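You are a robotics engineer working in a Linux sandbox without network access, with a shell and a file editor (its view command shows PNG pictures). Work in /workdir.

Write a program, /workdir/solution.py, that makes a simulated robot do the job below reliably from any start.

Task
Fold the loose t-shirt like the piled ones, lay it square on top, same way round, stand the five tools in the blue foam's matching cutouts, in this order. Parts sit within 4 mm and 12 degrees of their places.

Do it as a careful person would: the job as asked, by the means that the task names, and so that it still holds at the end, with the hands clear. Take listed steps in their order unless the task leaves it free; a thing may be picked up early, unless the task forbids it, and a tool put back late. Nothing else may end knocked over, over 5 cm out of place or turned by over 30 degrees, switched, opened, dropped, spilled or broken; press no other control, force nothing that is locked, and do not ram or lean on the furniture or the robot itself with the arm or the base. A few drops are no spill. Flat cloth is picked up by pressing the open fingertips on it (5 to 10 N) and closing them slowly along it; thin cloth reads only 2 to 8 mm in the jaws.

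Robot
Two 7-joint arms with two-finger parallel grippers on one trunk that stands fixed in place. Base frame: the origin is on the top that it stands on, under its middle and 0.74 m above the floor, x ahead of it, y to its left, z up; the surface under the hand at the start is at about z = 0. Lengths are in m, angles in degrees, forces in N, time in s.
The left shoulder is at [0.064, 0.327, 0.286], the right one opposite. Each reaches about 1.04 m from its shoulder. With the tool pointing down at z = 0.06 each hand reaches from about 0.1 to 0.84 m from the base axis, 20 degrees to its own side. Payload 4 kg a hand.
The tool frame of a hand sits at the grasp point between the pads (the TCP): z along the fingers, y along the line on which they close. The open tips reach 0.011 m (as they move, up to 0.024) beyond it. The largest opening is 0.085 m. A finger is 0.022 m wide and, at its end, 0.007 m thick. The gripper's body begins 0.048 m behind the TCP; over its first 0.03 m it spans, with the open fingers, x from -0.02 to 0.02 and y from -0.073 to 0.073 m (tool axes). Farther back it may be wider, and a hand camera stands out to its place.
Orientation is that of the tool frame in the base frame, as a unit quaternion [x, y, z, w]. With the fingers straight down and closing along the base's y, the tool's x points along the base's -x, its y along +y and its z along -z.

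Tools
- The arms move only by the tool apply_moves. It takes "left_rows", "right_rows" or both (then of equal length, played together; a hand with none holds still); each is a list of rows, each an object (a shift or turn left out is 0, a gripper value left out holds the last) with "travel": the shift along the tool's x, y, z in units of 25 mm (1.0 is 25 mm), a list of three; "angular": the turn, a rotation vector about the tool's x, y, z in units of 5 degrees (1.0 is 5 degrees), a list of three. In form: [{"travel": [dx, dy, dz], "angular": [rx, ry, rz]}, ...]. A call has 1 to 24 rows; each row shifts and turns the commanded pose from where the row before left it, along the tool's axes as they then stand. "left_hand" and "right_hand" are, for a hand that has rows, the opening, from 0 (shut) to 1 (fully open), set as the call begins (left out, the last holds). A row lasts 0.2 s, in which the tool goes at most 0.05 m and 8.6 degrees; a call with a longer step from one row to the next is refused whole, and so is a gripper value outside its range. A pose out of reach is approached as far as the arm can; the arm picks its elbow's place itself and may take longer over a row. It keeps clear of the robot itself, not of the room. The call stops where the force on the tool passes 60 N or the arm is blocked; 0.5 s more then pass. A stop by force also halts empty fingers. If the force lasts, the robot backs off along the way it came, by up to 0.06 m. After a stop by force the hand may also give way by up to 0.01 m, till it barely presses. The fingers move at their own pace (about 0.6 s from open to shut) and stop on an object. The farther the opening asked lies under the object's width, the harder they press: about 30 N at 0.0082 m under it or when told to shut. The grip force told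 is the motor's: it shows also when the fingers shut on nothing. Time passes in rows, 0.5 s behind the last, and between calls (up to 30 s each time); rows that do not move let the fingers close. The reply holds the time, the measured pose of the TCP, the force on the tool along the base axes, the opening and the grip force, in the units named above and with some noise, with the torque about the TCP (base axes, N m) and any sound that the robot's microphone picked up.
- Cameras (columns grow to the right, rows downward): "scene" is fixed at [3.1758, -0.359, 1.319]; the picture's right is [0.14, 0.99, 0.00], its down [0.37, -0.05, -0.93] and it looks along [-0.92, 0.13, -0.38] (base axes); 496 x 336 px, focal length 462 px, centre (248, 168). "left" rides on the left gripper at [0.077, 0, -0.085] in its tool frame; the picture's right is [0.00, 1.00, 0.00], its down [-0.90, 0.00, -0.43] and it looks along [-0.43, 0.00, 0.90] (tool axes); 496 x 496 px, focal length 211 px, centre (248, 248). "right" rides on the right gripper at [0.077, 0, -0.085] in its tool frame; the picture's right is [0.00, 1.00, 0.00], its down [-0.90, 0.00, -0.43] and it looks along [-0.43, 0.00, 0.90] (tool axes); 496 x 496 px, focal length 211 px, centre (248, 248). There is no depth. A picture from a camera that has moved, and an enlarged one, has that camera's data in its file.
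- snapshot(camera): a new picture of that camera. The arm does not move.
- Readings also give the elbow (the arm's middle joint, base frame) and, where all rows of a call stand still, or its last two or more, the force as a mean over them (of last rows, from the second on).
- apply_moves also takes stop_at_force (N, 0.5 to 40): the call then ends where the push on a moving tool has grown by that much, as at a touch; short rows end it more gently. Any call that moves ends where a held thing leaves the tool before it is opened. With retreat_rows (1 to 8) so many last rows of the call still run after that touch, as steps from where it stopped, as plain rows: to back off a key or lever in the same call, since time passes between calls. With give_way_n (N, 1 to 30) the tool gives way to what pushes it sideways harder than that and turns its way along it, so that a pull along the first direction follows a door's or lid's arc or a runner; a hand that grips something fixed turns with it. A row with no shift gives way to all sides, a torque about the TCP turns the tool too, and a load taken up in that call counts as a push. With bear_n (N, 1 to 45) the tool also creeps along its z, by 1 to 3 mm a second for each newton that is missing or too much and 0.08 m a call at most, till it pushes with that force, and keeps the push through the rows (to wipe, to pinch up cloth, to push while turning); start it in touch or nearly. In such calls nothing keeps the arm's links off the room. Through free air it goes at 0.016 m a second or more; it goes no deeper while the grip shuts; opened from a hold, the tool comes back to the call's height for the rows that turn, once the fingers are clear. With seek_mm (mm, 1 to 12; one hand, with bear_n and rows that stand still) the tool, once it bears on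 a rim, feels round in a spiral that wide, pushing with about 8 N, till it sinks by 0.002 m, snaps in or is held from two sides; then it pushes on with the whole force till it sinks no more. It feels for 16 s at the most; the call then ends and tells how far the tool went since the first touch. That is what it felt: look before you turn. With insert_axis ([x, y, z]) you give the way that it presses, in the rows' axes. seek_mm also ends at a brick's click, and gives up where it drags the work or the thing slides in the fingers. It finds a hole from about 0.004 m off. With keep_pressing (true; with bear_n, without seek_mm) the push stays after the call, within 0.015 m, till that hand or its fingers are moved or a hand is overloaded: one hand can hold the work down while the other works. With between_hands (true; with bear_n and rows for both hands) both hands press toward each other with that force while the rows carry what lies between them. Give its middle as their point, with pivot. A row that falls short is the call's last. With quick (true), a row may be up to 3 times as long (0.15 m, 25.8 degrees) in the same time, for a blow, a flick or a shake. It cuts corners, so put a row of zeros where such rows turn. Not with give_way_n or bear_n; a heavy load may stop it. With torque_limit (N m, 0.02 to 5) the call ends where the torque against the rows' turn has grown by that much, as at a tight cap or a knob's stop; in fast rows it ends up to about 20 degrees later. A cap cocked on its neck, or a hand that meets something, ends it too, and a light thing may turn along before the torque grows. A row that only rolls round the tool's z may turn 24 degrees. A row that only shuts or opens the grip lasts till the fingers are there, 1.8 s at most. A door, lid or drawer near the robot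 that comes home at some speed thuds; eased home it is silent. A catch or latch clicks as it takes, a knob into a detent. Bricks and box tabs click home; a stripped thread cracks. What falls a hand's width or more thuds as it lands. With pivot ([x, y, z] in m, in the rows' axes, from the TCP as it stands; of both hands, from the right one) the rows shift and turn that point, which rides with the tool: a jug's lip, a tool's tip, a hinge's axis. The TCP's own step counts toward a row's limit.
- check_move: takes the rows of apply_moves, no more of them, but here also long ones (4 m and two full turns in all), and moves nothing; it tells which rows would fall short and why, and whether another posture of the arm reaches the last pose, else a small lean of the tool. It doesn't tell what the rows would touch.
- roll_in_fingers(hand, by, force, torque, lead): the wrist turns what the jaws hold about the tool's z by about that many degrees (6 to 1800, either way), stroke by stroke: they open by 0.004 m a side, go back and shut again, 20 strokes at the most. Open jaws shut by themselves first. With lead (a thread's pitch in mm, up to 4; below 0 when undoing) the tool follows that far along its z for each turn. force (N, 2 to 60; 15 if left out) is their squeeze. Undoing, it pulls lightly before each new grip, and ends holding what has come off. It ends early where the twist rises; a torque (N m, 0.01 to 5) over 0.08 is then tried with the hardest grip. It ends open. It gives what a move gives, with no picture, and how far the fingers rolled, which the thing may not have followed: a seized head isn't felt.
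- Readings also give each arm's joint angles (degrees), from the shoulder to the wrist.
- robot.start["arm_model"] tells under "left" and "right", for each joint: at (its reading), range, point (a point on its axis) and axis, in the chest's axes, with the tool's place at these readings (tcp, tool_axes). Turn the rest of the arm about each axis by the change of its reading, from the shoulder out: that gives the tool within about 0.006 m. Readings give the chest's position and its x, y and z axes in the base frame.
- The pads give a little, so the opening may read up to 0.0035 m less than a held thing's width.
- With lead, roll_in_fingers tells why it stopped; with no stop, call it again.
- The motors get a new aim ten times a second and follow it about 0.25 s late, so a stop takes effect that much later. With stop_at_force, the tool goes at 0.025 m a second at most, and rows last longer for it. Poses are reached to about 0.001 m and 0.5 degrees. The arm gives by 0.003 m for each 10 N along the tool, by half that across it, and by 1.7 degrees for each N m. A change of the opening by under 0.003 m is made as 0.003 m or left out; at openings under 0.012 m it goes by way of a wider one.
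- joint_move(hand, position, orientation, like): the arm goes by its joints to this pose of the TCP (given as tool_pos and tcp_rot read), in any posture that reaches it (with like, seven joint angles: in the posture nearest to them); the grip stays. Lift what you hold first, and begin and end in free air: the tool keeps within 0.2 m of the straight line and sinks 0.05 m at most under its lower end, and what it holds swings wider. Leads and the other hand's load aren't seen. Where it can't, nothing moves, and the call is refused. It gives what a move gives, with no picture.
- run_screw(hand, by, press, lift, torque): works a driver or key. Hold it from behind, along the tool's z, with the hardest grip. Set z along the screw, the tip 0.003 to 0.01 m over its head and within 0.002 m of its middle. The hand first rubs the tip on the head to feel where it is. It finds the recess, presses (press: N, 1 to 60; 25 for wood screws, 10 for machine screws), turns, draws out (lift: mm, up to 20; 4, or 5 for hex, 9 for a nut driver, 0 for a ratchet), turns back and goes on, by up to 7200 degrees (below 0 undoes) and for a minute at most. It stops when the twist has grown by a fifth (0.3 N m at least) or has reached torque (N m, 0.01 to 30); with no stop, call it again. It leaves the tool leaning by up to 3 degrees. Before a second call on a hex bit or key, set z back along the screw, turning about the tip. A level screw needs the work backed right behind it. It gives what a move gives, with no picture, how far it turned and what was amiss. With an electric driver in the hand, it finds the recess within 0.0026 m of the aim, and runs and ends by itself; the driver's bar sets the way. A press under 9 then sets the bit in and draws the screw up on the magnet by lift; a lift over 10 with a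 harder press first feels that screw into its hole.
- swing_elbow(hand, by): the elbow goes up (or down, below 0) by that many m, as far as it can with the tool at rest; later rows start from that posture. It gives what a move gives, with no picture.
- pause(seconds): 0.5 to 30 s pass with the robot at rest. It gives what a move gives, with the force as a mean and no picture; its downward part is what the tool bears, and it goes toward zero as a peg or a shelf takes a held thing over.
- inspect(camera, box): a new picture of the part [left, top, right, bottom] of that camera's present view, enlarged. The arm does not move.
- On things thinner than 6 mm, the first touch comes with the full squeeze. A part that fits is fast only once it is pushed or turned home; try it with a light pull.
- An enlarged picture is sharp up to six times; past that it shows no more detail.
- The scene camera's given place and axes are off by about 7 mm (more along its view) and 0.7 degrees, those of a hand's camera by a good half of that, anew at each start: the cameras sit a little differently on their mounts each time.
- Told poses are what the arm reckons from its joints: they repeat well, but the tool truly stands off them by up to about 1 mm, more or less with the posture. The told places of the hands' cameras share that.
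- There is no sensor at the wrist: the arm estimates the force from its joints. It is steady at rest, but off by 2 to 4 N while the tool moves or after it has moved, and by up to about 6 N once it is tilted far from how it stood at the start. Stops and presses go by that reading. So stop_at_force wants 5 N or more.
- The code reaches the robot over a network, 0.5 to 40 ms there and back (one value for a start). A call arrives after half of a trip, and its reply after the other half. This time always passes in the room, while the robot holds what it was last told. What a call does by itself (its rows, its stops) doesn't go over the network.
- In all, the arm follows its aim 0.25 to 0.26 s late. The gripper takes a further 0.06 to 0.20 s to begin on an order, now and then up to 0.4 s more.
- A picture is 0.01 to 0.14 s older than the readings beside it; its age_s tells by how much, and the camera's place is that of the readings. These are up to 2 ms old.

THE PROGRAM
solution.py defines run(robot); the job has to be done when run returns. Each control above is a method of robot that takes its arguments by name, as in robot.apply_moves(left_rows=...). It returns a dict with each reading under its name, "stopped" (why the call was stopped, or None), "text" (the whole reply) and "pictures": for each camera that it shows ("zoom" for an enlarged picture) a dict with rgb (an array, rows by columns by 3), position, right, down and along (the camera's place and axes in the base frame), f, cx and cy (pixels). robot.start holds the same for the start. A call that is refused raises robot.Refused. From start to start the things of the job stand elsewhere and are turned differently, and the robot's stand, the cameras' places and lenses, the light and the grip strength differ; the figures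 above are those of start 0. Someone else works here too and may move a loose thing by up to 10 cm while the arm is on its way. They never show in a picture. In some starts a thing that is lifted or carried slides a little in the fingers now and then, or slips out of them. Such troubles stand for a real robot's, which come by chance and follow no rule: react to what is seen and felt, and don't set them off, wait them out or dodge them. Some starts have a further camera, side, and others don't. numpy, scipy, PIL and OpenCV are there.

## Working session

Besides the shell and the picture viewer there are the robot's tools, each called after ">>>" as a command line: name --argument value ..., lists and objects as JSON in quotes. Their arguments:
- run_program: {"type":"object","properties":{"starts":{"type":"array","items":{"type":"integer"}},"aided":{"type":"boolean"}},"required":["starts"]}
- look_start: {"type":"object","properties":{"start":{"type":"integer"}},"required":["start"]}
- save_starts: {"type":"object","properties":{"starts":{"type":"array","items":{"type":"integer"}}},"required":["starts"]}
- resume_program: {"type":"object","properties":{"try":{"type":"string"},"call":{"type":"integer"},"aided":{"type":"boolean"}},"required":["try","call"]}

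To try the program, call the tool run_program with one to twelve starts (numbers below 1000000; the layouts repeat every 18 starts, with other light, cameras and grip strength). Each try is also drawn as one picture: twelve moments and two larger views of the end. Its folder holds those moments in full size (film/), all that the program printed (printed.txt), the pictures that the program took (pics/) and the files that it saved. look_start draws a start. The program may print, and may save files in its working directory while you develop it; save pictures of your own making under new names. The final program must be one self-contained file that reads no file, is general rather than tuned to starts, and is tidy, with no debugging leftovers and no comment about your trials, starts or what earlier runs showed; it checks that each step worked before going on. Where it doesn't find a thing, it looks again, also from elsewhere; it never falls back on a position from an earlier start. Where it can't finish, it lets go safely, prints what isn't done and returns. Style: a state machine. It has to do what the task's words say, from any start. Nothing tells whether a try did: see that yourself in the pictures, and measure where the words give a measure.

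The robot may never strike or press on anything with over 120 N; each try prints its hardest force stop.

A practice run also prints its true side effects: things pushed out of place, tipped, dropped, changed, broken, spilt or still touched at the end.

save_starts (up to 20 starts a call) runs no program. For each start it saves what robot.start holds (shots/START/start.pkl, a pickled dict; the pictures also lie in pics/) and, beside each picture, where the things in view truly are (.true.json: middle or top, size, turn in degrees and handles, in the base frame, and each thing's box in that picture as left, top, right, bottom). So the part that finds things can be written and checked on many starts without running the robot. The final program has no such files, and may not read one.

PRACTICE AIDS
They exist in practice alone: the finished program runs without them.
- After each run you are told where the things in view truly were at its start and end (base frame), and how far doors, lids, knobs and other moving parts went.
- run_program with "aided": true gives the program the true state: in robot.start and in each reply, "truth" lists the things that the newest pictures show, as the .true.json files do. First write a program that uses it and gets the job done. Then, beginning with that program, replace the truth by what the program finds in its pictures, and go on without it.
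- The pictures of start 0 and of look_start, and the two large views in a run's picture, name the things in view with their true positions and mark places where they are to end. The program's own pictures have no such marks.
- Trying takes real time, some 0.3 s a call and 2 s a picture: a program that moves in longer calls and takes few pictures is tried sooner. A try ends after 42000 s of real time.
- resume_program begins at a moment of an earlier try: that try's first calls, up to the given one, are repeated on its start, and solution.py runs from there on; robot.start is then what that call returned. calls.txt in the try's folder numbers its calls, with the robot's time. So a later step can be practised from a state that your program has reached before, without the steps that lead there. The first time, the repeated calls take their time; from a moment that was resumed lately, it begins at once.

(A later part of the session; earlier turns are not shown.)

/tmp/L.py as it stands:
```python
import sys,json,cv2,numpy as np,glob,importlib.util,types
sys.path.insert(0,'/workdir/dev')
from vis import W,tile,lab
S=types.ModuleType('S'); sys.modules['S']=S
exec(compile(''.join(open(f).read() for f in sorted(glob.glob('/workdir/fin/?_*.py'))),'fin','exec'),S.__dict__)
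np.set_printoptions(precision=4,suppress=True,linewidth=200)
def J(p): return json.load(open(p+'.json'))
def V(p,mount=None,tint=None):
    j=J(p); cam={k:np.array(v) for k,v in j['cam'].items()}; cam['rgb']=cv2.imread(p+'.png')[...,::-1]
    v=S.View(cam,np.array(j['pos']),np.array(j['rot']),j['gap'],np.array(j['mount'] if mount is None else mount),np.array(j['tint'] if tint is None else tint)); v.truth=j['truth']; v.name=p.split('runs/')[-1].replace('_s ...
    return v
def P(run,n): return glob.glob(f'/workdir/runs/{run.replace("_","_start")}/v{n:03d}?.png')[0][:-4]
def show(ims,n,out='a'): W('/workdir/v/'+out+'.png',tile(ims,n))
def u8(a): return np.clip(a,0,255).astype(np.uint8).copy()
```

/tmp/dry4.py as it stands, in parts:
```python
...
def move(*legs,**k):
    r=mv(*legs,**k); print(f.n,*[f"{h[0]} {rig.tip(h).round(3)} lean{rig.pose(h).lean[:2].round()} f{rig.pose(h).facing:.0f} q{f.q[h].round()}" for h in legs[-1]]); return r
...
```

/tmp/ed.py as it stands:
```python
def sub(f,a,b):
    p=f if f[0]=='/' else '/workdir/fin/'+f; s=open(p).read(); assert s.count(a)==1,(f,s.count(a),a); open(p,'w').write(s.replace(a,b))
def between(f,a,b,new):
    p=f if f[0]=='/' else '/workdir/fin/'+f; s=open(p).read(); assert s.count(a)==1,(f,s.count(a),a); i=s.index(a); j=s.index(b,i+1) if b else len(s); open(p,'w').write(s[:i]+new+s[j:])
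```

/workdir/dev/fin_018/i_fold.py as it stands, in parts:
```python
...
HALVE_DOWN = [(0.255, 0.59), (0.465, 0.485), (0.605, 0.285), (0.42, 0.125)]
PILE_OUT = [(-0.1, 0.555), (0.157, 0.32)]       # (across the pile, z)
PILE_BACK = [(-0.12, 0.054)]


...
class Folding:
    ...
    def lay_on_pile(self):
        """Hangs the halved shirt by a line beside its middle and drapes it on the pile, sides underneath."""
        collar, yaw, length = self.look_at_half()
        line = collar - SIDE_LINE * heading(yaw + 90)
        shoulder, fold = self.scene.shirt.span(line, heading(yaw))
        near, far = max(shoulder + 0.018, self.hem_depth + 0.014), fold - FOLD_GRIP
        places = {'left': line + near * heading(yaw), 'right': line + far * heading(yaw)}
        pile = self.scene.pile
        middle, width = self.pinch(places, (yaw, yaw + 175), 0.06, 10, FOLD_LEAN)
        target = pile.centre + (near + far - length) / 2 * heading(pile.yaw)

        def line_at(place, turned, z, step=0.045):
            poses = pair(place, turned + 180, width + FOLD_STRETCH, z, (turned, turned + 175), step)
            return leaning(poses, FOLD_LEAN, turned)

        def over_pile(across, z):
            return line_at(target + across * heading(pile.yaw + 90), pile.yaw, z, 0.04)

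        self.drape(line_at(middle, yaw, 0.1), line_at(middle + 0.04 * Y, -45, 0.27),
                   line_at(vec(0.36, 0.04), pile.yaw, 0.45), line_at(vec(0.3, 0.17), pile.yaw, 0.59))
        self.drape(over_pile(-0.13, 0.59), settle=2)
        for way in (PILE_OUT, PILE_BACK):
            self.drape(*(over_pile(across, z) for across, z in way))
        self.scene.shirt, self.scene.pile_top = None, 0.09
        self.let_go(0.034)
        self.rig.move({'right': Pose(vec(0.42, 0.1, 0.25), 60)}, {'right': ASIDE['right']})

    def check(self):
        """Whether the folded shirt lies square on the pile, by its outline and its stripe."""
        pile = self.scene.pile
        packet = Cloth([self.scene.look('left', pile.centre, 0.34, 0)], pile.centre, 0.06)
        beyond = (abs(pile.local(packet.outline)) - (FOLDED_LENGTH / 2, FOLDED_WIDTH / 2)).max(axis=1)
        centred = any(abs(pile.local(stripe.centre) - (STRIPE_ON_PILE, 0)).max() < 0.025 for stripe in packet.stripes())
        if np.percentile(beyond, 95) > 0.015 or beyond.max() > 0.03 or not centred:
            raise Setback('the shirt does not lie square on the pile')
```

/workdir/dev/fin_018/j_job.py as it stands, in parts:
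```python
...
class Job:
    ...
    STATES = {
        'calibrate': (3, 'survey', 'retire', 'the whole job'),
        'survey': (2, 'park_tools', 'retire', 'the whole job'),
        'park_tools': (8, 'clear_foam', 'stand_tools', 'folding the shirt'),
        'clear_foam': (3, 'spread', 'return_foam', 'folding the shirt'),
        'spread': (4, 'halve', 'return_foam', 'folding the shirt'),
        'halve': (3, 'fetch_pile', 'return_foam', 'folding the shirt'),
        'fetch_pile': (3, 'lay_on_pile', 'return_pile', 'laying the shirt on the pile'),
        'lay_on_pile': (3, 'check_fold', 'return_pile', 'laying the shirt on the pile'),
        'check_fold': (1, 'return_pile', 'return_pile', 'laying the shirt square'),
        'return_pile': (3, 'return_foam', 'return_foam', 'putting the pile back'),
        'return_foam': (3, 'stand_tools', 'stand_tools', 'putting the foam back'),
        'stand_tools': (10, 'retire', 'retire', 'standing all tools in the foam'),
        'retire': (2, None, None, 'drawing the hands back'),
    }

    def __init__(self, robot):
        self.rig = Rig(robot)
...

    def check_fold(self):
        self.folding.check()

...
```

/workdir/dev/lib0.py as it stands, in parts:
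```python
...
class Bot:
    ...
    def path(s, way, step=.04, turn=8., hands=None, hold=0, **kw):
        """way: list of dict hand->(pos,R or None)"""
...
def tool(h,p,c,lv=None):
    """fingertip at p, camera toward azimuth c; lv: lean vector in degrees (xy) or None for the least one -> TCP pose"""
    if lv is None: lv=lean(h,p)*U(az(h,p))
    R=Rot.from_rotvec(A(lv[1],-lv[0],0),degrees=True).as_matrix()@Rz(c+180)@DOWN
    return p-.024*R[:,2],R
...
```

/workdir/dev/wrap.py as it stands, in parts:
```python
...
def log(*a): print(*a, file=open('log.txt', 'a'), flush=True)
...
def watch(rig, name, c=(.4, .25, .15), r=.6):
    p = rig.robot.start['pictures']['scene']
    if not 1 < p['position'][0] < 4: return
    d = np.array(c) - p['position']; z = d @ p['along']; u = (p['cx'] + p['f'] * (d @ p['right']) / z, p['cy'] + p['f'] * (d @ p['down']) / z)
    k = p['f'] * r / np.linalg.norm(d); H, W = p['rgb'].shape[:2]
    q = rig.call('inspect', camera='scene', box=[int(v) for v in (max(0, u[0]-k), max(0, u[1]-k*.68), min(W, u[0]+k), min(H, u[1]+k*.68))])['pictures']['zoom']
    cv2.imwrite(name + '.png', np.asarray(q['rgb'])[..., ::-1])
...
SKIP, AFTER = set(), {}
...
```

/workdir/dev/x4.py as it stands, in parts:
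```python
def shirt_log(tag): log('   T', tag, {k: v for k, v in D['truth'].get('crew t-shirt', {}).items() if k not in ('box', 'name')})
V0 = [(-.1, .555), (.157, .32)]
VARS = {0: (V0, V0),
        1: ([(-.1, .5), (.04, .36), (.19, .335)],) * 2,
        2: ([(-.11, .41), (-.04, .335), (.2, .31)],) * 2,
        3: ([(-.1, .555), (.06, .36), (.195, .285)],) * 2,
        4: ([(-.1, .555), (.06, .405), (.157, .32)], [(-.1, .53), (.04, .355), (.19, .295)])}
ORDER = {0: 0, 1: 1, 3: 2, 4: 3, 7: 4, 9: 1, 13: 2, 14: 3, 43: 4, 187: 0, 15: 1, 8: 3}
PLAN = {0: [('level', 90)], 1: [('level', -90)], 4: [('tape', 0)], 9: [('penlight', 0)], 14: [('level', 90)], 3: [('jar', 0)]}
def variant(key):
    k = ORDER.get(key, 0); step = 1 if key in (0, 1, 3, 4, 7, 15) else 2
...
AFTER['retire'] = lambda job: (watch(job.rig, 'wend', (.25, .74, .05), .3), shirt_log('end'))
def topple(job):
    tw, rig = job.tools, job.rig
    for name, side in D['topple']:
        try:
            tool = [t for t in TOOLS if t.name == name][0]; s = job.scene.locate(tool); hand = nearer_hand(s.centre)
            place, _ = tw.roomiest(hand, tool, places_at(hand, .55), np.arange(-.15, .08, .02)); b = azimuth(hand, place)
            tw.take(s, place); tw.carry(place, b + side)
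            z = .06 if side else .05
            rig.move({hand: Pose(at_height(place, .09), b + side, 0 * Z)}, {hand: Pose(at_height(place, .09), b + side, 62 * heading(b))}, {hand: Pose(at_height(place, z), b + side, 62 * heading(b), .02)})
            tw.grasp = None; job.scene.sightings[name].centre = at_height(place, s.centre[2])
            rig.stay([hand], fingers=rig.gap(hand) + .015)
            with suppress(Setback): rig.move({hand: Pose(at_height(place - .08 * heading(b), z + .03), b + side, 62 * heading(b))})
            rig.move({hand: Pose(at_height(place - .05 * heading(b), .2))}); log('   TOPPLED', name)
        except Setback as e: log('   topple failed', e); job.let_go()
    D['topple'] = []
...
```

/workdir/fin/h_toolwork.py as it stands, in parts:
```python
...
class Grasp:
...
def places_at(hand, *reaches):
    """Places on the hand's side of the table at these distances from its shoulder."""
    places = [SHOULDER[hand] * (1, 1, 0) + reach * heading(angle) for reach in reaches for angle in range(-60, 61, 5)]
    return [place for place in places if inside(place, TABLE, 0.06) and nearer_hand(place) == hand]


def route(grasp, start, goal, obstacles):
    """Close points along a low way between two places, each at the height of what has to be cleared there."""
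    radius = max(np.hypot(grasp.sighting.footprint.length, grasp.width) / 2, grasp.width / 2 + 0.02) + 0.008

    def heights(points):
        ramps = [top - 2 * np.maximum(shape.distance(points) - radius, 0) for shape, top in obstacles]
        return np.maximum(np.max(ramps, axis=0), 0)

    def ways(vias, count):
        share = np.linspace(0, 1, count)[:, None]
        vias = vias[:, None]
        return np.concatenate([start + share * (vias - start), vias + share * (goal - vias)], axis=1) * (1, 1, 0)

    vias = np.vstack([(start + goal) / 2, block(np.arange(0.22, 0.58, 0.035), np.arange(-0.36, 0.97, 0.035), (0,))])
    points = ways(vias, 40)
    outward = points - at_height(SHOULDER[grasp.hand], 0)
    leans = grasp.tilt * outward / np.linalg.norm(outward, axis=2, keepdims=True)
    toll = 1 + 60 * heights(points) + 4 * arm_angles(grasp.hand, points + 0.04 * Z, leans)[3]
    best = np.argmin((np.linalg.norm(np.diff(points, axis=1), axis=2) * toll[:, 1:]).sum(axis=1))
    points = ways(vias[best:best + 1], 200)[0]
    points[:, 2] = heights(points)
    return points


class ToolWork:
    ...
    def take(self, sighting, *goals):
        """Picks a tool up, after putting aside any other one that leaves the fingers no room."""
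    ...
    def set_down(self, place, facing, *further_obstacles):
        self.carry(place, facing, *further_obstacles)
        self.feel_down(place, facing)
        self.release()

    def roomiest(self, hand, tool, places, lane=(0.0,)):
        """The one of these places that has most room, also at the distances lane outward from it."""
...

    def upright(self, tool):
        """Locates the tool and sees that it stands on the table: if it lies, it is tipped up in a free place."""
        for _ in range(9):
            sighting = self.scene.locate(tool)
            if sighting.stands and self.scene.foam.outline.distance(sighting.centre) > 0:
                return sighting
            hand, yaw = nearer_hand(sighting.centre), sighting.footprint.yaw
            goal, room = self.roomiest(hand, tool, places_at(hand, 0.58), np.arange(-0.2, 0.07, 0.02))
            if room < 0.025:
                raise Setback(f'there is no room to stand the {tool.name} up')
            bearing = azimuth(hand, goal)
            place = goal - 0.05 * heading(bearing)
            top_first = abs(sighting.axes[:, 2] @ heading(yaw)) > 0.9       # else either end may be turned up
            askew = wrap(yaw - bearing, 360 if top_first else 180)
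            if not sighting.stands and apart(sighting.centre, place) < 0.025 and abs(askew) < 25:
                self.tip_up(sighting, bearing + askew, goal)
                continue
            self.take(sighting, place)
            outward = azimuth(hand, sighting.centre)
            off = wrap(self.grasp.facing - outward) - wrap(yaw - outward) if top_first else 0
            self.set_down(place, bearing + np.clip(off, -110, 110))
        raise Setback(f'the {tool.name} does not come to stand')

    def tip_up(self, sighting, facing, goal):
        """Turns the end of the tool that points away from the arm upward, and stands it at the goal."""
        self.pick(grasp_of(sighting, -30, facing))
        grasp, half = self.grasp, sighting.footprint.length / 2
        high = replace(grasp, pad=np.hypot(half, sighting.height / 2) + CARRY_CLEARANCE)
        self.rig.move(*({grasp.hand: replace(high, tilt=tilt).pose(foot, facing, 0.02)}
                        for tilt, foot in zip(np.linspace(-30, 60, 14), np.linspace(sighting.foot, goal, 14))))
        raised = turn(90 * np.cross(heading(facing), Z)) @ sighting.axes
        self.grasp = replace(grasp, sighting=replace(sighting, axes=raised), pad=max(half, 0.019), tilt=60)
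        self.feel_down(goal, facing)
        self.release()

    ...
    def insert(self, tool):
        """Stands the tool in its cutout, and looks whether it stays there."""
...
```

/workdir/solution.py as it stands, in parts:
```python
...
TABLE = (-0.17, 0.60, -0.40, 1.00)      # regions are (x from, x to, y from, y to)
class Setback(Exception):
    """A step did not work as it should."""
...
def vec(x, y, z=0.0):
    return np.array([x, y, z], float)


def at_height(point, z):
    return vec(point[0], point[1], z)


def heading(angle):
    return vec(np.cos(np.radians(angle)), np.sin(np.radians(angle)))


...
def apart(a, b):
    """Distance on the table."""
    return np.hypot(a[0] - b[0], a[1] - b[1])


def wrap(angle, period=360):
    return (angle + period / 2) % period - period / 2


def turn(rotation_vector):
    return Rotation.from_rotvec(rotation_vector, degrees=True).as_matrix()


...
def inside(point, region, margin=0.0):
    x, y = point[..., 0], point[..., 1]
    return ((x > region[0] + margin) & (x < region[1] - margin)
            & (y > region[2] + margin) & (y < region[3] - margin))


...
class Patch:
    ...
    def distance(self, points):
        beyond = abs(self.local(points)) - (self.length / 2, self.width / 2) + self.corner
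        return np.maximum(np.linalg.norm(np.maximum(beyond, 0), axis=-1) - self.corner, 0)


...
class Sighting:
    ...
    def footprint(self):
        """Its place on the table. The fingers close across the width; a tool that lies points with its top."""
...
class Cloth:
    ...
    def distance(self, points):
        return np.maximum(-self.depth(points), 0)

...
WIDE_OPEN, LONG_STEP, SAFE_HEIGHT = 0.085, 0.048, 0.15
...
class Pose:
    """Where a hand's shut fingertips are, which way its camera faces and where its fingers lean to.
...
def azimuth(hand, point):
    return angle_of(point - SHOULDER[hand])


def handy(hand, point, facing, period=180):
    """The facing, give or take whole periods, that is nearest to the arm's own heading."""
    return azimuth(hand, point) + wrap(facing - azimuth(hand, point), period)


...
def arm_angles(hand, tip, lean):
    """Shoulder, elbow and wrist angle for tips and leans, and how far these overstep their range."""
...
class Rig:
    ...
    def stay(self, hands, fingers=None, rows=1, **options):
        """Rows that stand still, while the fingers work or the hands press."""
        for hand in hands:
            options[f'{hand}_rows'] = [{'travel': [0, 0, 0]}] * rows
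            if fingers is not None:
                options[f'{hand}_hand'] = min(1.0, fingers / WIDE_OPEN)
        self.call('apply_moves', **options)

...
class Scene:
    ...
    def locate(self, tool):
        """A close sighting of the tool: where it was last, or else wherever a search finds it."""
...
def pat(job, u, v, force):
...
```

View /workdir/v/a.png

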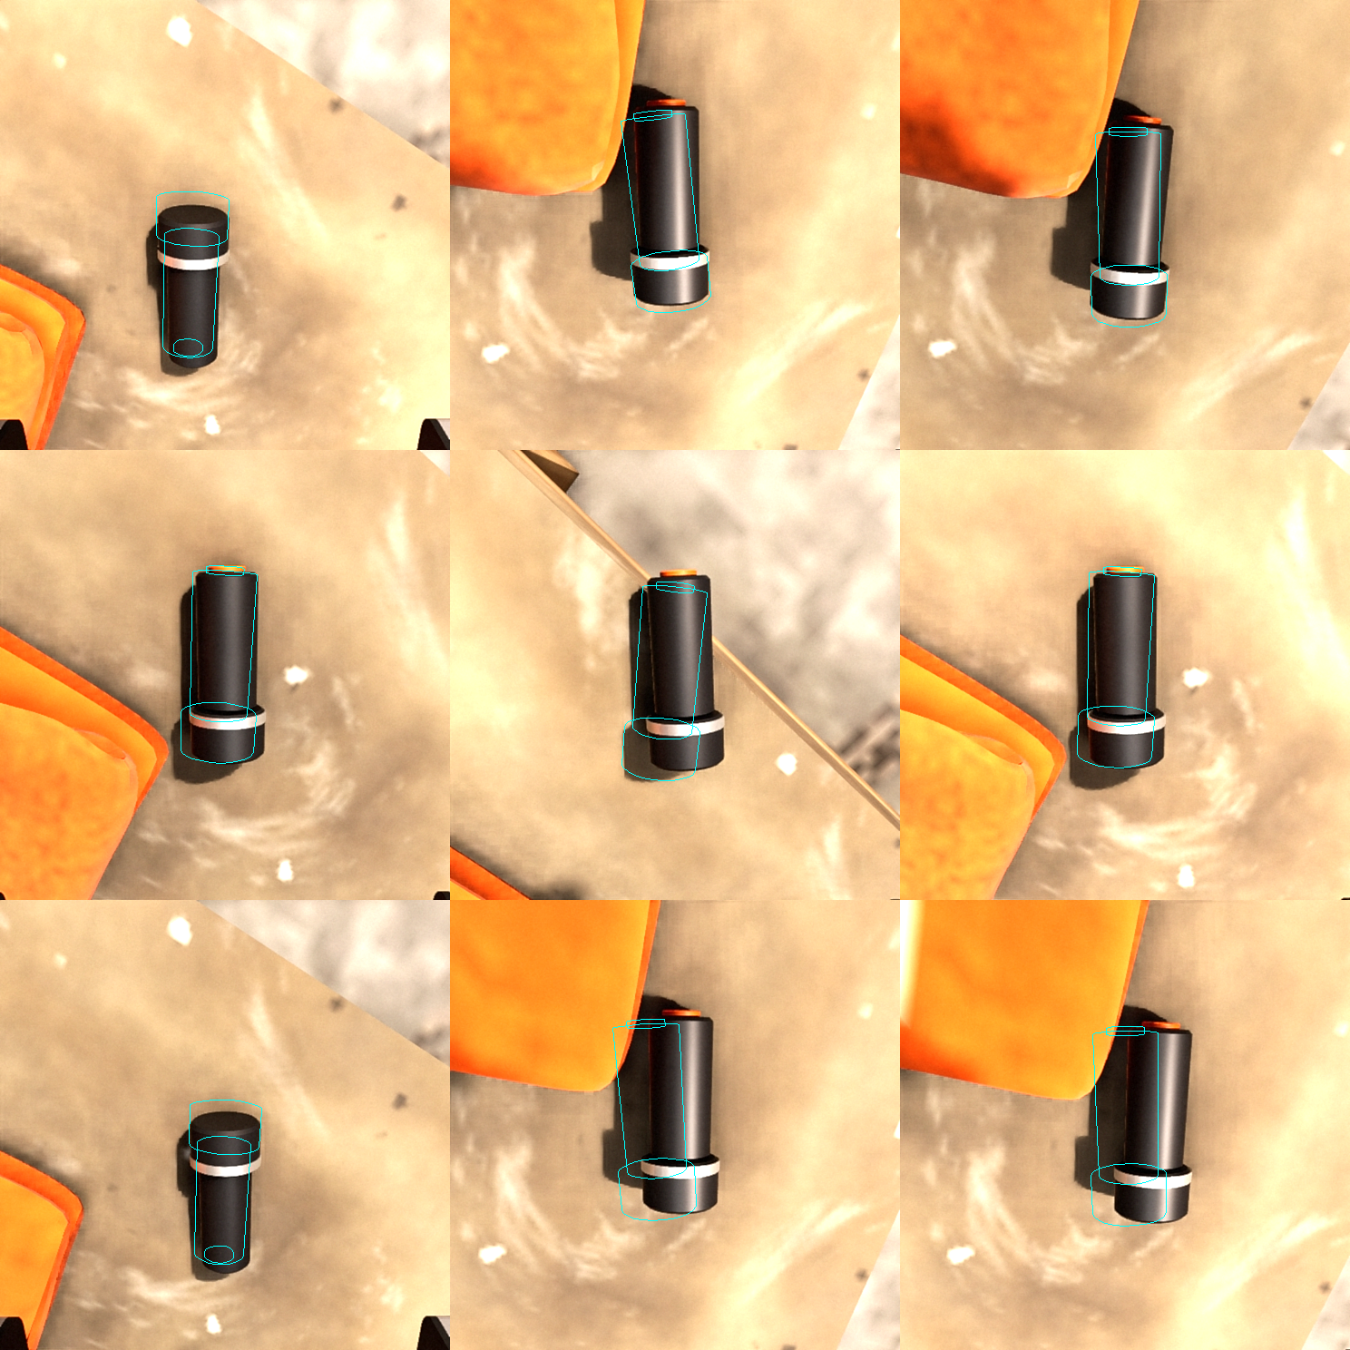

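```bash
cd /workdir; cp -r fin dev/fin_019; cat /tmp/ed.py; cat fin/d_cloth.py fin/g_push.py; cat dev/mk2.py
```

```text
def sub(f,a,b):
    p=f if f[0]=='/' else '/workdir/fin/'+f; s=open(p).read(); assert s.count(a)==1,(f,s.count(a),a); open(p,'w').write(s.replace(a,b))
def between(f,a,b,new):
    p=f if f[0]=='/' else '/workdir/fin/'+f; s=open(p).read(); assert s.count(a)==1,(f,s.count(a),a); i=s.index(a); j=s.index(b,i+1) if b else len(s); open(p,'w').write(s[:i]+new+s[j:])
# ------------------------------------------------------------------------------------- cloth

# The top edge of a flat shirt: distance from its middle line, and from the collar's tips downward.
NECKLINE = np.array([[0, 0.016], [0.04, 0.012], [0.074, 0], [0.093, 0.017], [0.13, 0.027], [0.205, 0.055]])
FOLDED_LENGTH, FOLDED_WIDTH, PILE_TOP = 0.372, 0.286, 0.039
STRIPE_ON_PILE = 0.093      # from the pile's middle toward its folded end


def neckline(across):
    return np.interp(abs(across), *NECKLINE.T)


class Cloth:
    """The patch of cloth that lies nearest to a place, leaving out the rectangle besides."""

    def __init__(self, views, place, z, besides=None):
        self.plan = plan = Plan(views, around(place, 0.42), z)
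        mask = plan.mask('cloth', 'red') & inside(plan.grid, TABLE, -0.06)
        if besides:
            mask &= besides.distance(plan.grid) > 0.02
        patches = [c for c in outlines(opened(closed(mask, 5), 3)) if cv2.contourArea(c) * plan.cell ** 2 > 0.02]
        if not patches:
            raise Setback('no shirt is in view')
        pixel = tuple((place - plan.origin)[1::-1] / plan.cell)
        contour = max(patches, key=lambda c: cv2.pointPolygonTest(c, pixel, True))
        self.mask = plan.filled(contour)
        self.outline = plan.points(contour) * (1, 1, 0)
        self.depths = plan.cell * (distance_transform_edt(self.mask) - distance_transform_edt(~self.mask))

    def depth(self, points):
        """How far the points lie inside the outline; below 0 outside it."""
        cells = np.moveaxis(np.atleast_2d(points - self.plan.origin)[..., :2], -1, 0) / self.plan.cell
        return map_coordinates(self.depths, cells, order=1, mode='nearest')

    def distance(self, points):
        return np.maximum(-self.depth(points), 0)

    def span(self, point, direction):
        """From where to where the cloth reaches along a line through the point."""
        steps = np.arange(-0.6, 0.6, self.plan.cell)
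        covered = steps[self.depth(point + np.outer(steps, direction)) > 0]
        if not len(covered):
            raise Setback('the shirt is not where it should be')
        return covered[0], covered[-1]

    def has_moved(self, view, place):
        """Whether a later view shows the edge near a place elsewhere."""
        plan = Plan([view], around(place, 0.09), self.plan.origin[2], 0.002)
        depth = self.depth(plan.grid)
        wrong = (plan.mask('cloth') & (depth < -0.012)) | (plan.mask('table') & (depth > 0.012))
        return opened(wrong & inside(plan.grid, TABLE), 5).sum() * plan.cell ** 2 > 0.0004

    def roughness(self, point):
        """How much the shading varies near the point: folds show in it."""
        near = (self.depths > 0.002) & (np.linalg.norm((self.plan.grid - point)[..., :2], axis=2) < 0.04)
        light = self.plan.rgb[near][:, 1]
        return light.std() / light.mean()

    def hem_corners(self):
        """The two corners of the far edge, by the hand that takes them."""
        yaw = 0.0
        for _ in range(2):
            corners = {hand: self.outline[np.argmax(self.outline @ heading(yaw + 45 * SIDE[hand]))] for hand in HANDS}
            yaw = angle_of(corners['left'] - corners['right']) - 90
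        return corners, yaw

    def collar(self, tolerance):
        """The point between the collar's tips, at the near edge, and the heading from there down the shirt."""
        across = np.linspace(-0.16, 0.16, 81)
        template = np.column_stack([neckline(across), across, 0 * across])

        def misfit(pose):
            return self.depth(vec(*pose[:2]) + template @ turn(Z * pose[2]).T)

        middle = self.plan.grid[self.mask].mean(axis=0) * (1, 1, 0)
        near_edge = [middle + y * Y + self.span(middle + y * Y, X)[0] * X for y in np.arange(-0.08, 0.081, 0.01)]
        guesses = [(x - neckline(0), y, yaw) for x, y, _ in near_edge for yaw in range(-20, 21, 4)]
        best = min(guesses, key=lambda pose: np.minimum(abs(misfit(pose)), 0.01).sum())
        pose = least_squares(misfit, best, x_scale=(0.01, 0.01, 3), loss='soft_l1', f_scale=0.003).x
        if abs(misfit(pose)).mean() > tolerance:
            raise Setback('the collar does not lie flat')
        return vec(*pose[:2]), pose[2]

    def stripes(self):
        """The white chest stripes that lie flat."""
        white = self.mask & ~self.plan.mask('cloth', 'red') & (self.plan.tones[..., 1] > 0)
        stripes = [patch_of(self.plan.points(contour), 2) for contour in outlines(opened(white, 7))]
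        return [stripe for stripe in stripes if 0.19 < stripe.length < 0.26 and 0.02 < stripe.width < 0.06]


def find_pile(view, place):
    """The bare pile, known by its stripe, with its yaw from collar to fold; or None."""
    cloth = Cloth([view], place, PILE_TOP)
    unit = block(np.linspace(-1, 1, 15), np.linspace(-1, 1, 15), (0,))
    half = vec(FOLDED_LENGTH, FOLDED_WIDTH) / 2
    core, border = unit * (half - vec(0.035, 0.025)), unit[abs(unit).max(axis=1) == 1] * (half + 0.04)

    def merit(pile):
        covered = [np.mean(cloth.depth(pile.centre + points @ turn(Z * pile.yaw).T) > 0) for points in (core, border)]
        return covered[0] - covered[1] / 2

    piles = [Patch(stripe.centre - STRIPE_ON_PILE * heading(yaw), yaw, FOLDED_LENGTH, FOLDED_WIDTH)
             for stripe in cloth.stripes() for yaw in (stripe.yaw + 90, stripe.yaw - 90)]
    return max((pile for pile in piles if merit(pile) > 0.75), key=merit, default=None)


def find_stack(view, expected):
    """The pile with a further shirt on it, known by its outline; or None."""
    stack = patch_of(Cloth([view], expected.centre, PILE_TOP).outline, 1)
    stack.yaw = expected.yaw + wrap(stack.yaw - expected.yaw, 180)
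    return stack if abs(stack.length - FOLDED_LENGTH) < 0.07 and abs(stack.width - FOLDED_WIDTH) < 0.07 else None


# -------------------------------------------------------------------------- sliding the pile

# The left hand pushes the pile with its two open fingers. Places are complex here, and angles in radians.
HEAVY_END = 0.02        # how far the pile's weight lies from its middle, toward the fold
GYRATION = 0.019        # the squared radius of gyration of that weight
HALF_PILE = np.array([FOLDED_LENGTH, FOLDED_WIDTH]) / 2 - 0.004


def flat(point):
    return point[0] + 1j * point[1]


def spatial(place, z=0.0):
    return vec(place.real, place.imag, z)


@dataclass
class Push:
    """An arc, or an array of arcs, for the middle of the pile's weight."""
    place: complex
    yaw: float
    course: float       # in the pile's own frame
    bend: float
    length: float

    def after(self, share):
        turned = self.bend * self.length * share
        chord = self.length * share * np.sinc(turned / (2 * np.pi))
        return self.place + chord * np.exp(1j * (self.yaw + self.course + turned / 2)), self.yaw + turned

    def contact(self):
        """Where and along which normal the fingers push, in the pile's frame; their slant, and their miss."""
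        edge = np.round(self.course / (np.pi / 2)).astype(int) % 4
        normal = edge * np.pi / 2
        slant = wrap(self.course - normal, 2 * np.pi)
        depth = HALF_PILE[edge % 2] + HEAVY_END * np.cos(normal)
        ideal = -(self.bend * GYRATION + depth * np.sin(slant)) / np.cos(slant) - HEAVY_END * np.sin(normal)
        room = HALF_PILE[1 - edge % 2] - 0.055
        along = np.clip(ideal, -room, room)
        return np.exp(1j * normal) * (1j * along - HALF_PILE[edge % 2]) - HEAVY_END, normal, slant, abs(ideal - along)

    def cost(self, region, posts):
        """High if the pile or the fingers would leave the region or meet a post, given as (point, radius)."""
        point, normal, slant, miss = self.contact()
        excess = [miss - 0.022, abs(slant) / 4 - 0.06]
        for share in np.linspace(0, 1, 6):
            place, yaw = self.after(share)
            ahead = np.exp(1j * yaw)
            fingers = [place + ahead * (point + np.exp(1j * normal) * (side - 0.045)) for side in (0.05j, -0.05j)]
            reach = abs(np.mean(fingers, axis=0) - flat(SHOULDER['left']))
            excess += [0.2 - reach, reach - 0.72]
            middle = place - ahead * HEAVY_END
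            corners = [middle + ahead * flat(HALF_PILE * signs) for signs in ((1, 1), (1, -1), (-1, 1), (-1, -1))]
            for spot in fingers + corners:
                excess += [region[0] - spot.real, spot.real - region[1], region[2] - spot.imag, spot.imag - region[3]]
            for post, radius in posts:
                local = (flat(post) - middle) / ahead
                beyond = np.maximum(abs(np.column_stack([local.real, local.imag])) - HALF_PILE, 0)
                excess += [radius - np.hypot(*beyond.T), *(radius + 0.01 - abs(f - flat(post)) for f in fingers)]
        effort = 0.12 + self.length + 0.8 * slant ** 2 + 2 * miss + 0.004 * self.bend ** 2 * self.length
        return effort + 20 * np.maximum(excess, 0).sum(axis=0)


def first_push(pile, goal, slack, region, posts, samples=12000):
    """The first of the up to three pushes that bring the pile most cheaply within slack of the goal."""
    random = np.random.default_rng(0).uniform
    start = flat(pile.centre + HEAVY_END * heading(pile.yaw)), np.radians(pile.yaw)
    plans = []
    for detours in range(3):
        pushes, (place, yaw) = [], (np.full(samples, value) for value in start)
        for _ in range(detours):
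            course = np.floor(random(0, 4, samples)) * np.pi / 2 + random(-0.24, 0.24, samples)
            pushes.append(Push(place, yaw, course, random(-6, 6, samples), random(0.02, 0.35, samples)))
            place, yaw = pushes[-1].after(1)
        shares = random(-1, 1, (3, samples))
        off = shares * np.array(slack)[:, None]
        end_yaw = np.radians(goal.yaw + off[2])
        shift = flat(goal.centre) + flat(off) + HEAVY_END * np.exp(1j * end_yaw) - place
        turned = wrap(end_yaw - yaw, 2 * np.pi)
        length = abs(shift) / np.sinc(turned / (2 * np.pi))
        pushes.append(Push(place, yaw, np.angle(shift) - yaw - turned / 2, turned / length, length))
        costs = sum(push.cost(region, posts) for push in pushes) + 0.06 * (shares ** 2).sum(axis=0)
        best = np.argmin(costs)
        plans.append((costs[best], Push(*(field[best] for field in vars(pushes[0]).values()))))
    cost, push = min(plans, key=lambda plan: plan[0])
    if cost > 4:
        raise Setback('there is no free way for the pile')
    return push


def make_push(rig, push):
    """Makes the push; gives the place and yaw that the pile should have then."""
    point, normal, _, _ = push.contact()

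    def pose(share, back, z, step=LONG_STEP):
        place, yaw = push.after(share)
        tip = place + np.exp(1j * yaw) * (point - np.exp(1j * normal) * (back + 0.011))
        z += 0.003 + fingertip_reach(WIDE_OPEN) - TCP_TO_TIP
        return Pose(spatial(tip, z), np.degrees(yaw + normal), step=step)

    halfway = pose(0.5, 0, 0)
    flip = handy('left', halfway.tip, halfway.facing) - halfway.facing

    def leg(*arguments):
        goal = pose(*arguments)
        return {'left': replace(goal, facing=goal.facing + flip)}

    rig.travel('left', leg(0, 0.025, SAFE_HEIGHT)['left'])
    rig.move(leg(0, 0.025, 0.085))
    if rig.move(leg(0, 0.025, 0, 0.005), touch=9):
        raise Setback('the fingers came down on something beside the pile')
    shares = np.linspace(0, 1, int(push.length / 0.028) + 2)[1:]
    rig.move(leg(0, 0, 0, 0.0125), *(leg(share, 0, 0, 0.03) for share in shares),
             leg(1, 0.02, 0, 0.03), leg(1, 0.02, SAFE_HEIGHT))
    place, yaw = push.after(1)
    return spatial(place - HEAVY_END * np.exp(1j * yaw)), np.degrees(yaw)


def slide_pile(scene, goal, slack, region):
    """Looks and pushes by turns till the pile is at the goal, give or take about slack (x, y, yaw)."""
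    posts = [(MAST, 0.06), (SHOULDER['left'], 0.075)]
    posts += [(s.centre, s.footprint.length / 2 + 0.015) for s in scene.sightings.values()]
    for _ in range(8):
        pile = scene.look_at_pile()
        off = np.append((pile.centre - goal.centre)[:2], wrap(pile.yaw - goal.yaw))
        if (abs(off) < 1.4 * np.array(slack)).all():
            return
        pile.centre, pile.yaw = make_push(scene.rig, first_push(pile, goal, slack, region, posts))
    raise Setback('the pushes do not bring the pile to its place')


import sys,pickle,glob,numpy as np
src=''.join(open(f).read() for f in sorted(glob.glob('/workdir/fin/?_*.py')))
if len(sys.argv)>1:
    K={}
    for f in glob.glob('/workdir/shots/*/start.pkl'):
        d=pickle.load(open(f,'rb')); K[tuple(float(x) for x in np.round(d['left_tool_pos'],3))]=int(f.split('/')[-2])
    src+=''.join(open('/workdir/dev/'+f).read()+'\n' for f in sys.argv[1:])+'KEYS='+repr(K)+'\n'
open('/workdir/solution.py','w').write(src); compile(src,'s','exec')
```

```bash
cd /workdir; cat > /tmp/e20.py <<'E'
import sys; sys.path.insert(0,'/tmp')
from ed import *
between('h_toolwork.py','    def upright(self, tool):','    def tip_up(','''    def upright(self, tool):
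        """Locates the tool and sees that it stands on the table. If it lies, the right hand tips it up."""
        for _ in range(9):
            sighting = self.scene.locate(tool)
            if sighting.stands and self.scene.foam.outline.distance(sighting.centre) > 0:
                return sighting
            goal, room = self.roomiest('right', tool, places_at('right', 0.58), np.arange(-0.2, 0.07, 0.02))
            if room < 0.025:
                raise Setback(f'there is no room to stand the {tool.name} up')
            bearing, yaw = azimuth('right', goal), sighting.footprint.yaw
            place = goal - 0.05 * heading(bearing)
            period = 360 if abs(sighting.axes[:, 2] @ heading(yaw)) > 0.9 else 180      # 180: either end may go up
            askew = wrap(yaw - bearing, period)
            if not sighting.stands and apart(sighting.centre, place) < 0.025 and abs(askew) < 25:
                self.tip_up(sighting, bearing + askew, goal)
                continue
            self.take(sighting, place)
            outward = azimuth(self.grasp.hand, place)
            self.set_down(place, outward + np.clip(wrap(self.grasp.facing - askew - outward, period), -110, 110))
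        raise Setback(f'the {tool.name} does not come to stand')

''')
sub('h_toolwork.py',"""    toll = 1 + 60 * heights(points) + 4 * arm_angles(grasp.hand, points + 0.04 * Z, leans)[3]
""","""    near_edge = ~inside(points, TABLE, 0.12)
    toll = 1 + near_edge + 60 * heights(points) + 4 * arm_angles(grasp.hand, points + 0.04 * Z, leans)[3]
""")
sub('i_fold.py',"""PILE_OUT = [(-0.1, 0.555), (0.157, 0.32)]       # (across the pile, z)
PILE_BACK = [(-0.12, 0.054)]
""","""PILE_OUT = [(-0.11, 0.41), (-0.04, 0.335), (0.2, 0.31)]     # (across the pile, z)
PILE_BACK = [(-0.117, 0.054)]
PATS = [vec(0.165, 0.115), vec(0.12, 0.125), vec(0.165, -0.115)]        # in the pile's frame
""")
sub('i_fold.py',"target = pile.centre + (near + far - length) / 2 * heading(pile.yaw)","target = pile.centre + ((near + far - length) / 2 + 0.003) * heading(pile.yaw)")
sub('i_fold.py',"""    def check(self):
""",'''    def pat(self):
        """Presses the corners of the folded end flat: the cloth rolls there rather than creases."""
        pile = self.scene.pile
        for spot in PATS:
            place = pile.centre + turn(Z * pile.yaw) @ spot

            def at(z, step=LONG_STEP):
                return {'left': Pose(at_height(place, z), handy('left', place, pile.yaw + 90), 0 * Z, step)}

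            self.rig.move(at(0.125), fingers=0)
            self.rig.move(at(0.11), at(0.058, 0.02))
            self.rig.stay(['left'], rows=3, bear_n=12)
            self.rig.move(at(0.11, 0.015), at(0.125))

    def check(self):
''')
sub('j_job.py',"""        'lay_on_pile': (3, 'check_fold', 'return_pile', 'laying the shirt on the pile'),
""","""        'lay_on_pile': (3, 'pat_fold', 'return_pile', 'laying the shirt on the pile'),
        'pat_fold': (2, 'check_fold', 'check_fold', 'pressing the fold flat'),
""")
sub('j_job.py',"""    def check_fold(self):
""","""    def pat_fold(self):
        self.folding.pat()

    def check_fold(self):
""")
E
python3 /tmp/e20.py; python3 dev/mk2.py; python3 dev/names.py; awk 'length>120' solution.py; cat /tmp/dry4.py; cat /tmp/tr.py; cat /tmp/pk3.py
```

```text
undefined set()
unused {'return_foam', 'clear_foam', 'survey', 'pat_fold', 'stand_tools', 'return_pile', 'park_tools', 'fetch_pile', 'check_fold', 'retire'}
from L import *
import fake,os
os.makedirs('/tmp/dry',exist_ok=True); os.chdir('/tmp/dry')
M=types.ModuleType('M'); sys.modules['M']=M; exec(compile(open('/workdir/solution.py').read(),'sol','exec'),M.__dict__)
M.Rig.call=M._call; M.watch=lambda *a,**k:None
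f=fake.Fake(7); job=M.Job(f); M.D['job']=job; rig,scene=job.rig,job.scene; M.variant(0)
rig.view=lambda *a,**k: None
M.Cloth.has_moved=lambda *a: False
rig.squeeze=lambda h: 20
L=open('/workdir/runs/017_start0/log.txt').read().split('\n')
i=[k for k,l in enumerate(L) if l.startswith('STATE lay_on_pile')][-1]
n=int([l for l in L[i:] if l.startswith('   SHIRT')][0].split()[1][1:]); vs=[V(P('017_0',n-1)),V(P('017_0',n))]
def las(place):
    goals={h:M.Pose(M.at_height(place+.17*M.SIDE[h]*M.Y,.3),0) for h in M.HANDS}
    for h in M.HANDS: rig.travel(h,goals[h])
    scene.shirt=M.Cloth(vs,place,.005); return scene.shirt
scene.look_at_shirt=las
mv=rig.move
def move(*legs,**k):
    r=mv(*legs,**k); print(f.n,*[f"{h[0]} {rig.tip(h).round(3)} lean{rig.pose(h).lean[:2].round()} f{rig.pose(h).facing:.0f} q{f.q[h].round()}" for h in legs[-1]]); return r
rig.move=move
for c,yaw in (((.438,.488),-90),):
    print('---',c,yaw); scene.pile=M.Patch(M.vec(*c),yaw,.372,.286); job.folding.lay_on_pile()
M.D['truth']['crew t-shirt']={'top_z':0}
M.pats(job)
print(f.t)
import sys,re; sys.path.insert(0,'/tmp')
from L import *
rows=[]
for d in sorted(glob.glob(f'/workdir/runs/{sys.argv[1]}_start*')):
    L=open(d+'/log.txt').read().split('\n')
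    for k,l in enumerate(L):
        m=re.match(r'   T (trial (\d) (\d+) v\d+|packet|patted|end) (\{.*)',l)
        if not m: continue
        t=eval(m[4]); sl=[x for x in L[:k+2] if x.startswith('   slabs')][-1]; s=eval(sl[9:])[0]
        if m[1]=='end': print('   end',t['top_z']); continue
        p=S.Patch(np.array(s['centre']),S.wrap(s['yaw']-90+87,180)-87,.372,.286)
        c=[(*(p.local(np.array(c))*1000).round().astype(int).tolist(),int(c[2]*1000)) for c in t['corners']]
        print(d[-8:],m[1][:9].ljust(9),'top',t['top_z'],'mid',(p.local(np.array(t['centre']))*1000).round(),'neck',(p.local(np.array(t['neck']))*1000).round(),c)
        if m[2]: rows.append((int(m[3]),int(m[2]),t['top_z'],*c[2]))
    print('   pats',[l.split()[-1] for l in L if l.startswith('   PAT')])
r=np.array(rows)
for v in sorted(set(r[:,0])): print(v,len(r[r[:,0]==v]),r[r[:,0]==v][:,2:].mean(0),r[r[:,0]==v][:,2:].std(0))
for v in sorted(set(r[:,1])): print('i',v,r[r[:,1]==v][:,2:].mean(0))
import sys,re; sys.path.insert(0,'/tmp')
from L import *
def packet(run,cell=.001):
    L=open(f'/workdir/runs/{run.replace("_","_start")}/log.txt').read().split('\n')
    i=[k for k,l in enumerate(L) if l.startswith('   topview')]
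    if not i: return None
    v=V(P(run,int(L[i[0]].split()[-1][1:])))
    s=eval([x for x in L[:i[0]] if x.startswith('   slabs')][-1][9:])[0]
    c=np.array(s['centre'])*(1,1,0); yaw=S.wrap(s['yaw']-90+87,180)-87
    plan=S.Plan([v],(c[0]-.2,c[0]+.2,c[1]-.23,c[1]+.23),.055,cell); im=u8(plan.rgb)
    R=S.turn(S.Z*yaw)
    for e,col in ((0,(0,255,0)),(.015,(0,255,255))):
        pts=np.array([c+R@S.vec(a*(.186+e),b*(.143+e)) for a,b in ((1,1),(1,-1),(-1,-1),(-1,1))])
        cv2.polylines(im,[((pts-plan.origin)[:,1::-1]/cell).astype(np.int32)],True,col,1)
    var=[l for l in L if l.startswith('VAR')]
    return lab(im,run+' '+(var[0][-3:-1] if var else ''))
if __name__=='__main__':
    runs=[d.split('/')[-1].replace('_start','_') for d in sorted(glob.glob(f'/workdir/runs/{sys.argv[1]}_start*'))]
    show([p for p in map(packet,runs) if p is not None],4)
```

```bash
cd /workdir; python3 - <<'E'
x4=open('dev/x4.py').read()
top=x4[x4.index('def topple(job):'):]
open('dev/x5.py','w').write('''def shirt_log(tag): log('   T', tag, {k: v for k, v in D['truth'].get('crew t-shirt', {}).items() if k not in ('box', 'name')})
PLAN = {9: [('penlight', 0)], 1: [('padlock', 0)], 4: [('penlight', 0)], 13: [('padlock', 90)]}
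def variant(key): D['topple'] = PLAN.get(key, [])
def after_lay(job): watch(job.rig, 'wo', at_height(job.scene.pile.centre, .05), .26)
def after_check(job):
    log('   slabs', D.get('slabs')); log('   topview', f"v{D['n']:03d}"); shirt_log('patted'); watch(job.rig, 'wp', at_height(job.scene.pile.centre, .05), .26)
AFTER['lay_on_pile'] = after_lay
AFTER['check_fold'] = after_check
AFTER['retire'] = lambda job: (watch(job.rig, 'wend', (.25, .74, .05), .3), shirt_log('end'))
'''+top)
E
python3 dev/mk2.py wrap.py x5.py; sed -i 's/^M.pats(job)/job.folding.pat()/' /tmp/dry4.py; cd /tmp && python3 dry4.py | tail -22
```

```text
6 r [ 0.538 -0.164  0.166] lean[-29.   3.] f174 q[ 13.  56.   0.  46.  -9. 106. 160.]
   !! 7 {'foreL-upR': np.float64(0.02), 'wrL-upR': np.float64(0.019)}
7 l [ 0.325 -0.159  0.16 ] lean[ 0. -0.] f-1 q[ 59.  39.  -5.  73.   3.  68. -63.]
   !! 8 {'foreL-upR': np.float64(0.017), 'wrL-upR': np.float64(0.017)}
8 l [ 0.325 -0.159  0.003] lean[ 0. -0.] f-1 q[ 60.  51.  -3.  82.   3.  47. -63.] r [ 0.538 -0.164  0.009] lean[-30.   1.] f174 q[ 14.  67.   1.  51.  -8.  91. 162.]
   !! 11 {'foreL-upR': np.float64(0.018), 'wrL-upR': np.float64(0.018)}
11 l [0.3   0.283 0.59 ] lean[25. -5.] f-90 q[ 17. -19.   2.  67.   2. 106.  76.] r [0.3   0.057 0.595] lean[-0. 30.] f85 q[ 37.  10.  -8.  44. -20. 103.  32.]
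12 l [0.308 0.566 0.59 ] lean[16. 15.] f-90 q[ 11.  -8.  41.  57.  10. 107. 126.] r [0.308 0.34  0.595] lean[24. 43.] f85 q[73. 27. -3. 34. 13. 71. 11.]
13 l [0.638 0.566 0.31 ] lean[3. 1.] f-90 q[-17.  45.  19.  34. -14.  99. 118.] r [0.638 0.34  0.316] lean[23. 39.] f85 q[44. 54. -5. 33. -8. 49. 42.]
14 l [0.321 0.566 0.054] lean[-0.  0.] f-90 q[-35.  27.  10. 123.  -9.  30. 141.] r [0.321 0.34  0.06 ] lean[ 0. 30.] f85 q[ 57.  52.  -9.  79. -16.  24.  37.]
16 l [0.321 0.566 0.174] lean[ 0. -0.] f-90 q[-33.  14.  11. 113.  -3.  54. 136.] r [0.321 0.34  0.18 ] lean[3. 8.] f85 q[71. 57.  8. 33. -7. 81. 19.]
17 r [ 0.38 -0.42  0.28] lean[ 0. -0.] f0 q[ 11.   4.  30. 103.  -2.  73.  19.]
18 l [0.553 0.323 0.125] lean[-0.  0.] f-0 q[ 11.  34.  16.  91. -10.  56.   8.]
19 l [0.553 0.323 0.058] lean[-0.  0.] f-0 q[  8.  40.  12.  95. -11.  46.   8.]
21 l [0.553 0.323 0.125] lean[0. 0.] f-0 q[ 7. 34. 10. 91. -6. 56.  5.]
22 l [0.563 0.368 0.125] lean[-0.  0.] f0 q[ 1. 35.  9. 88. -6. 57. 10.]
23 l [0.563 0.368 0.058] lean[-0.  0.] f0 q[-0. 41.  7. 92. -6. 47. 10.]
25 l [0.563 0.368 0.125] lean[0. 0.] f0 q[-1. 35.  6. 88. -4. 57.  8.]
26 l [0.323 0.323 0.125] lean[ 0. -0.] f-0 q[  4.   9.   3. 132.  -1.  39.  -0.]
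27 l [0.323 0.323 0.058] lean[ 0. -0.] f-0 q[  3.  20.   2. 138.  -2.  23.   1.]
29 l [0.323 0.323 0.125] lean[ 0. -0.] f-0 q[  3.   9.   2. 132.  -1.  39.  -1.]
62.0
```

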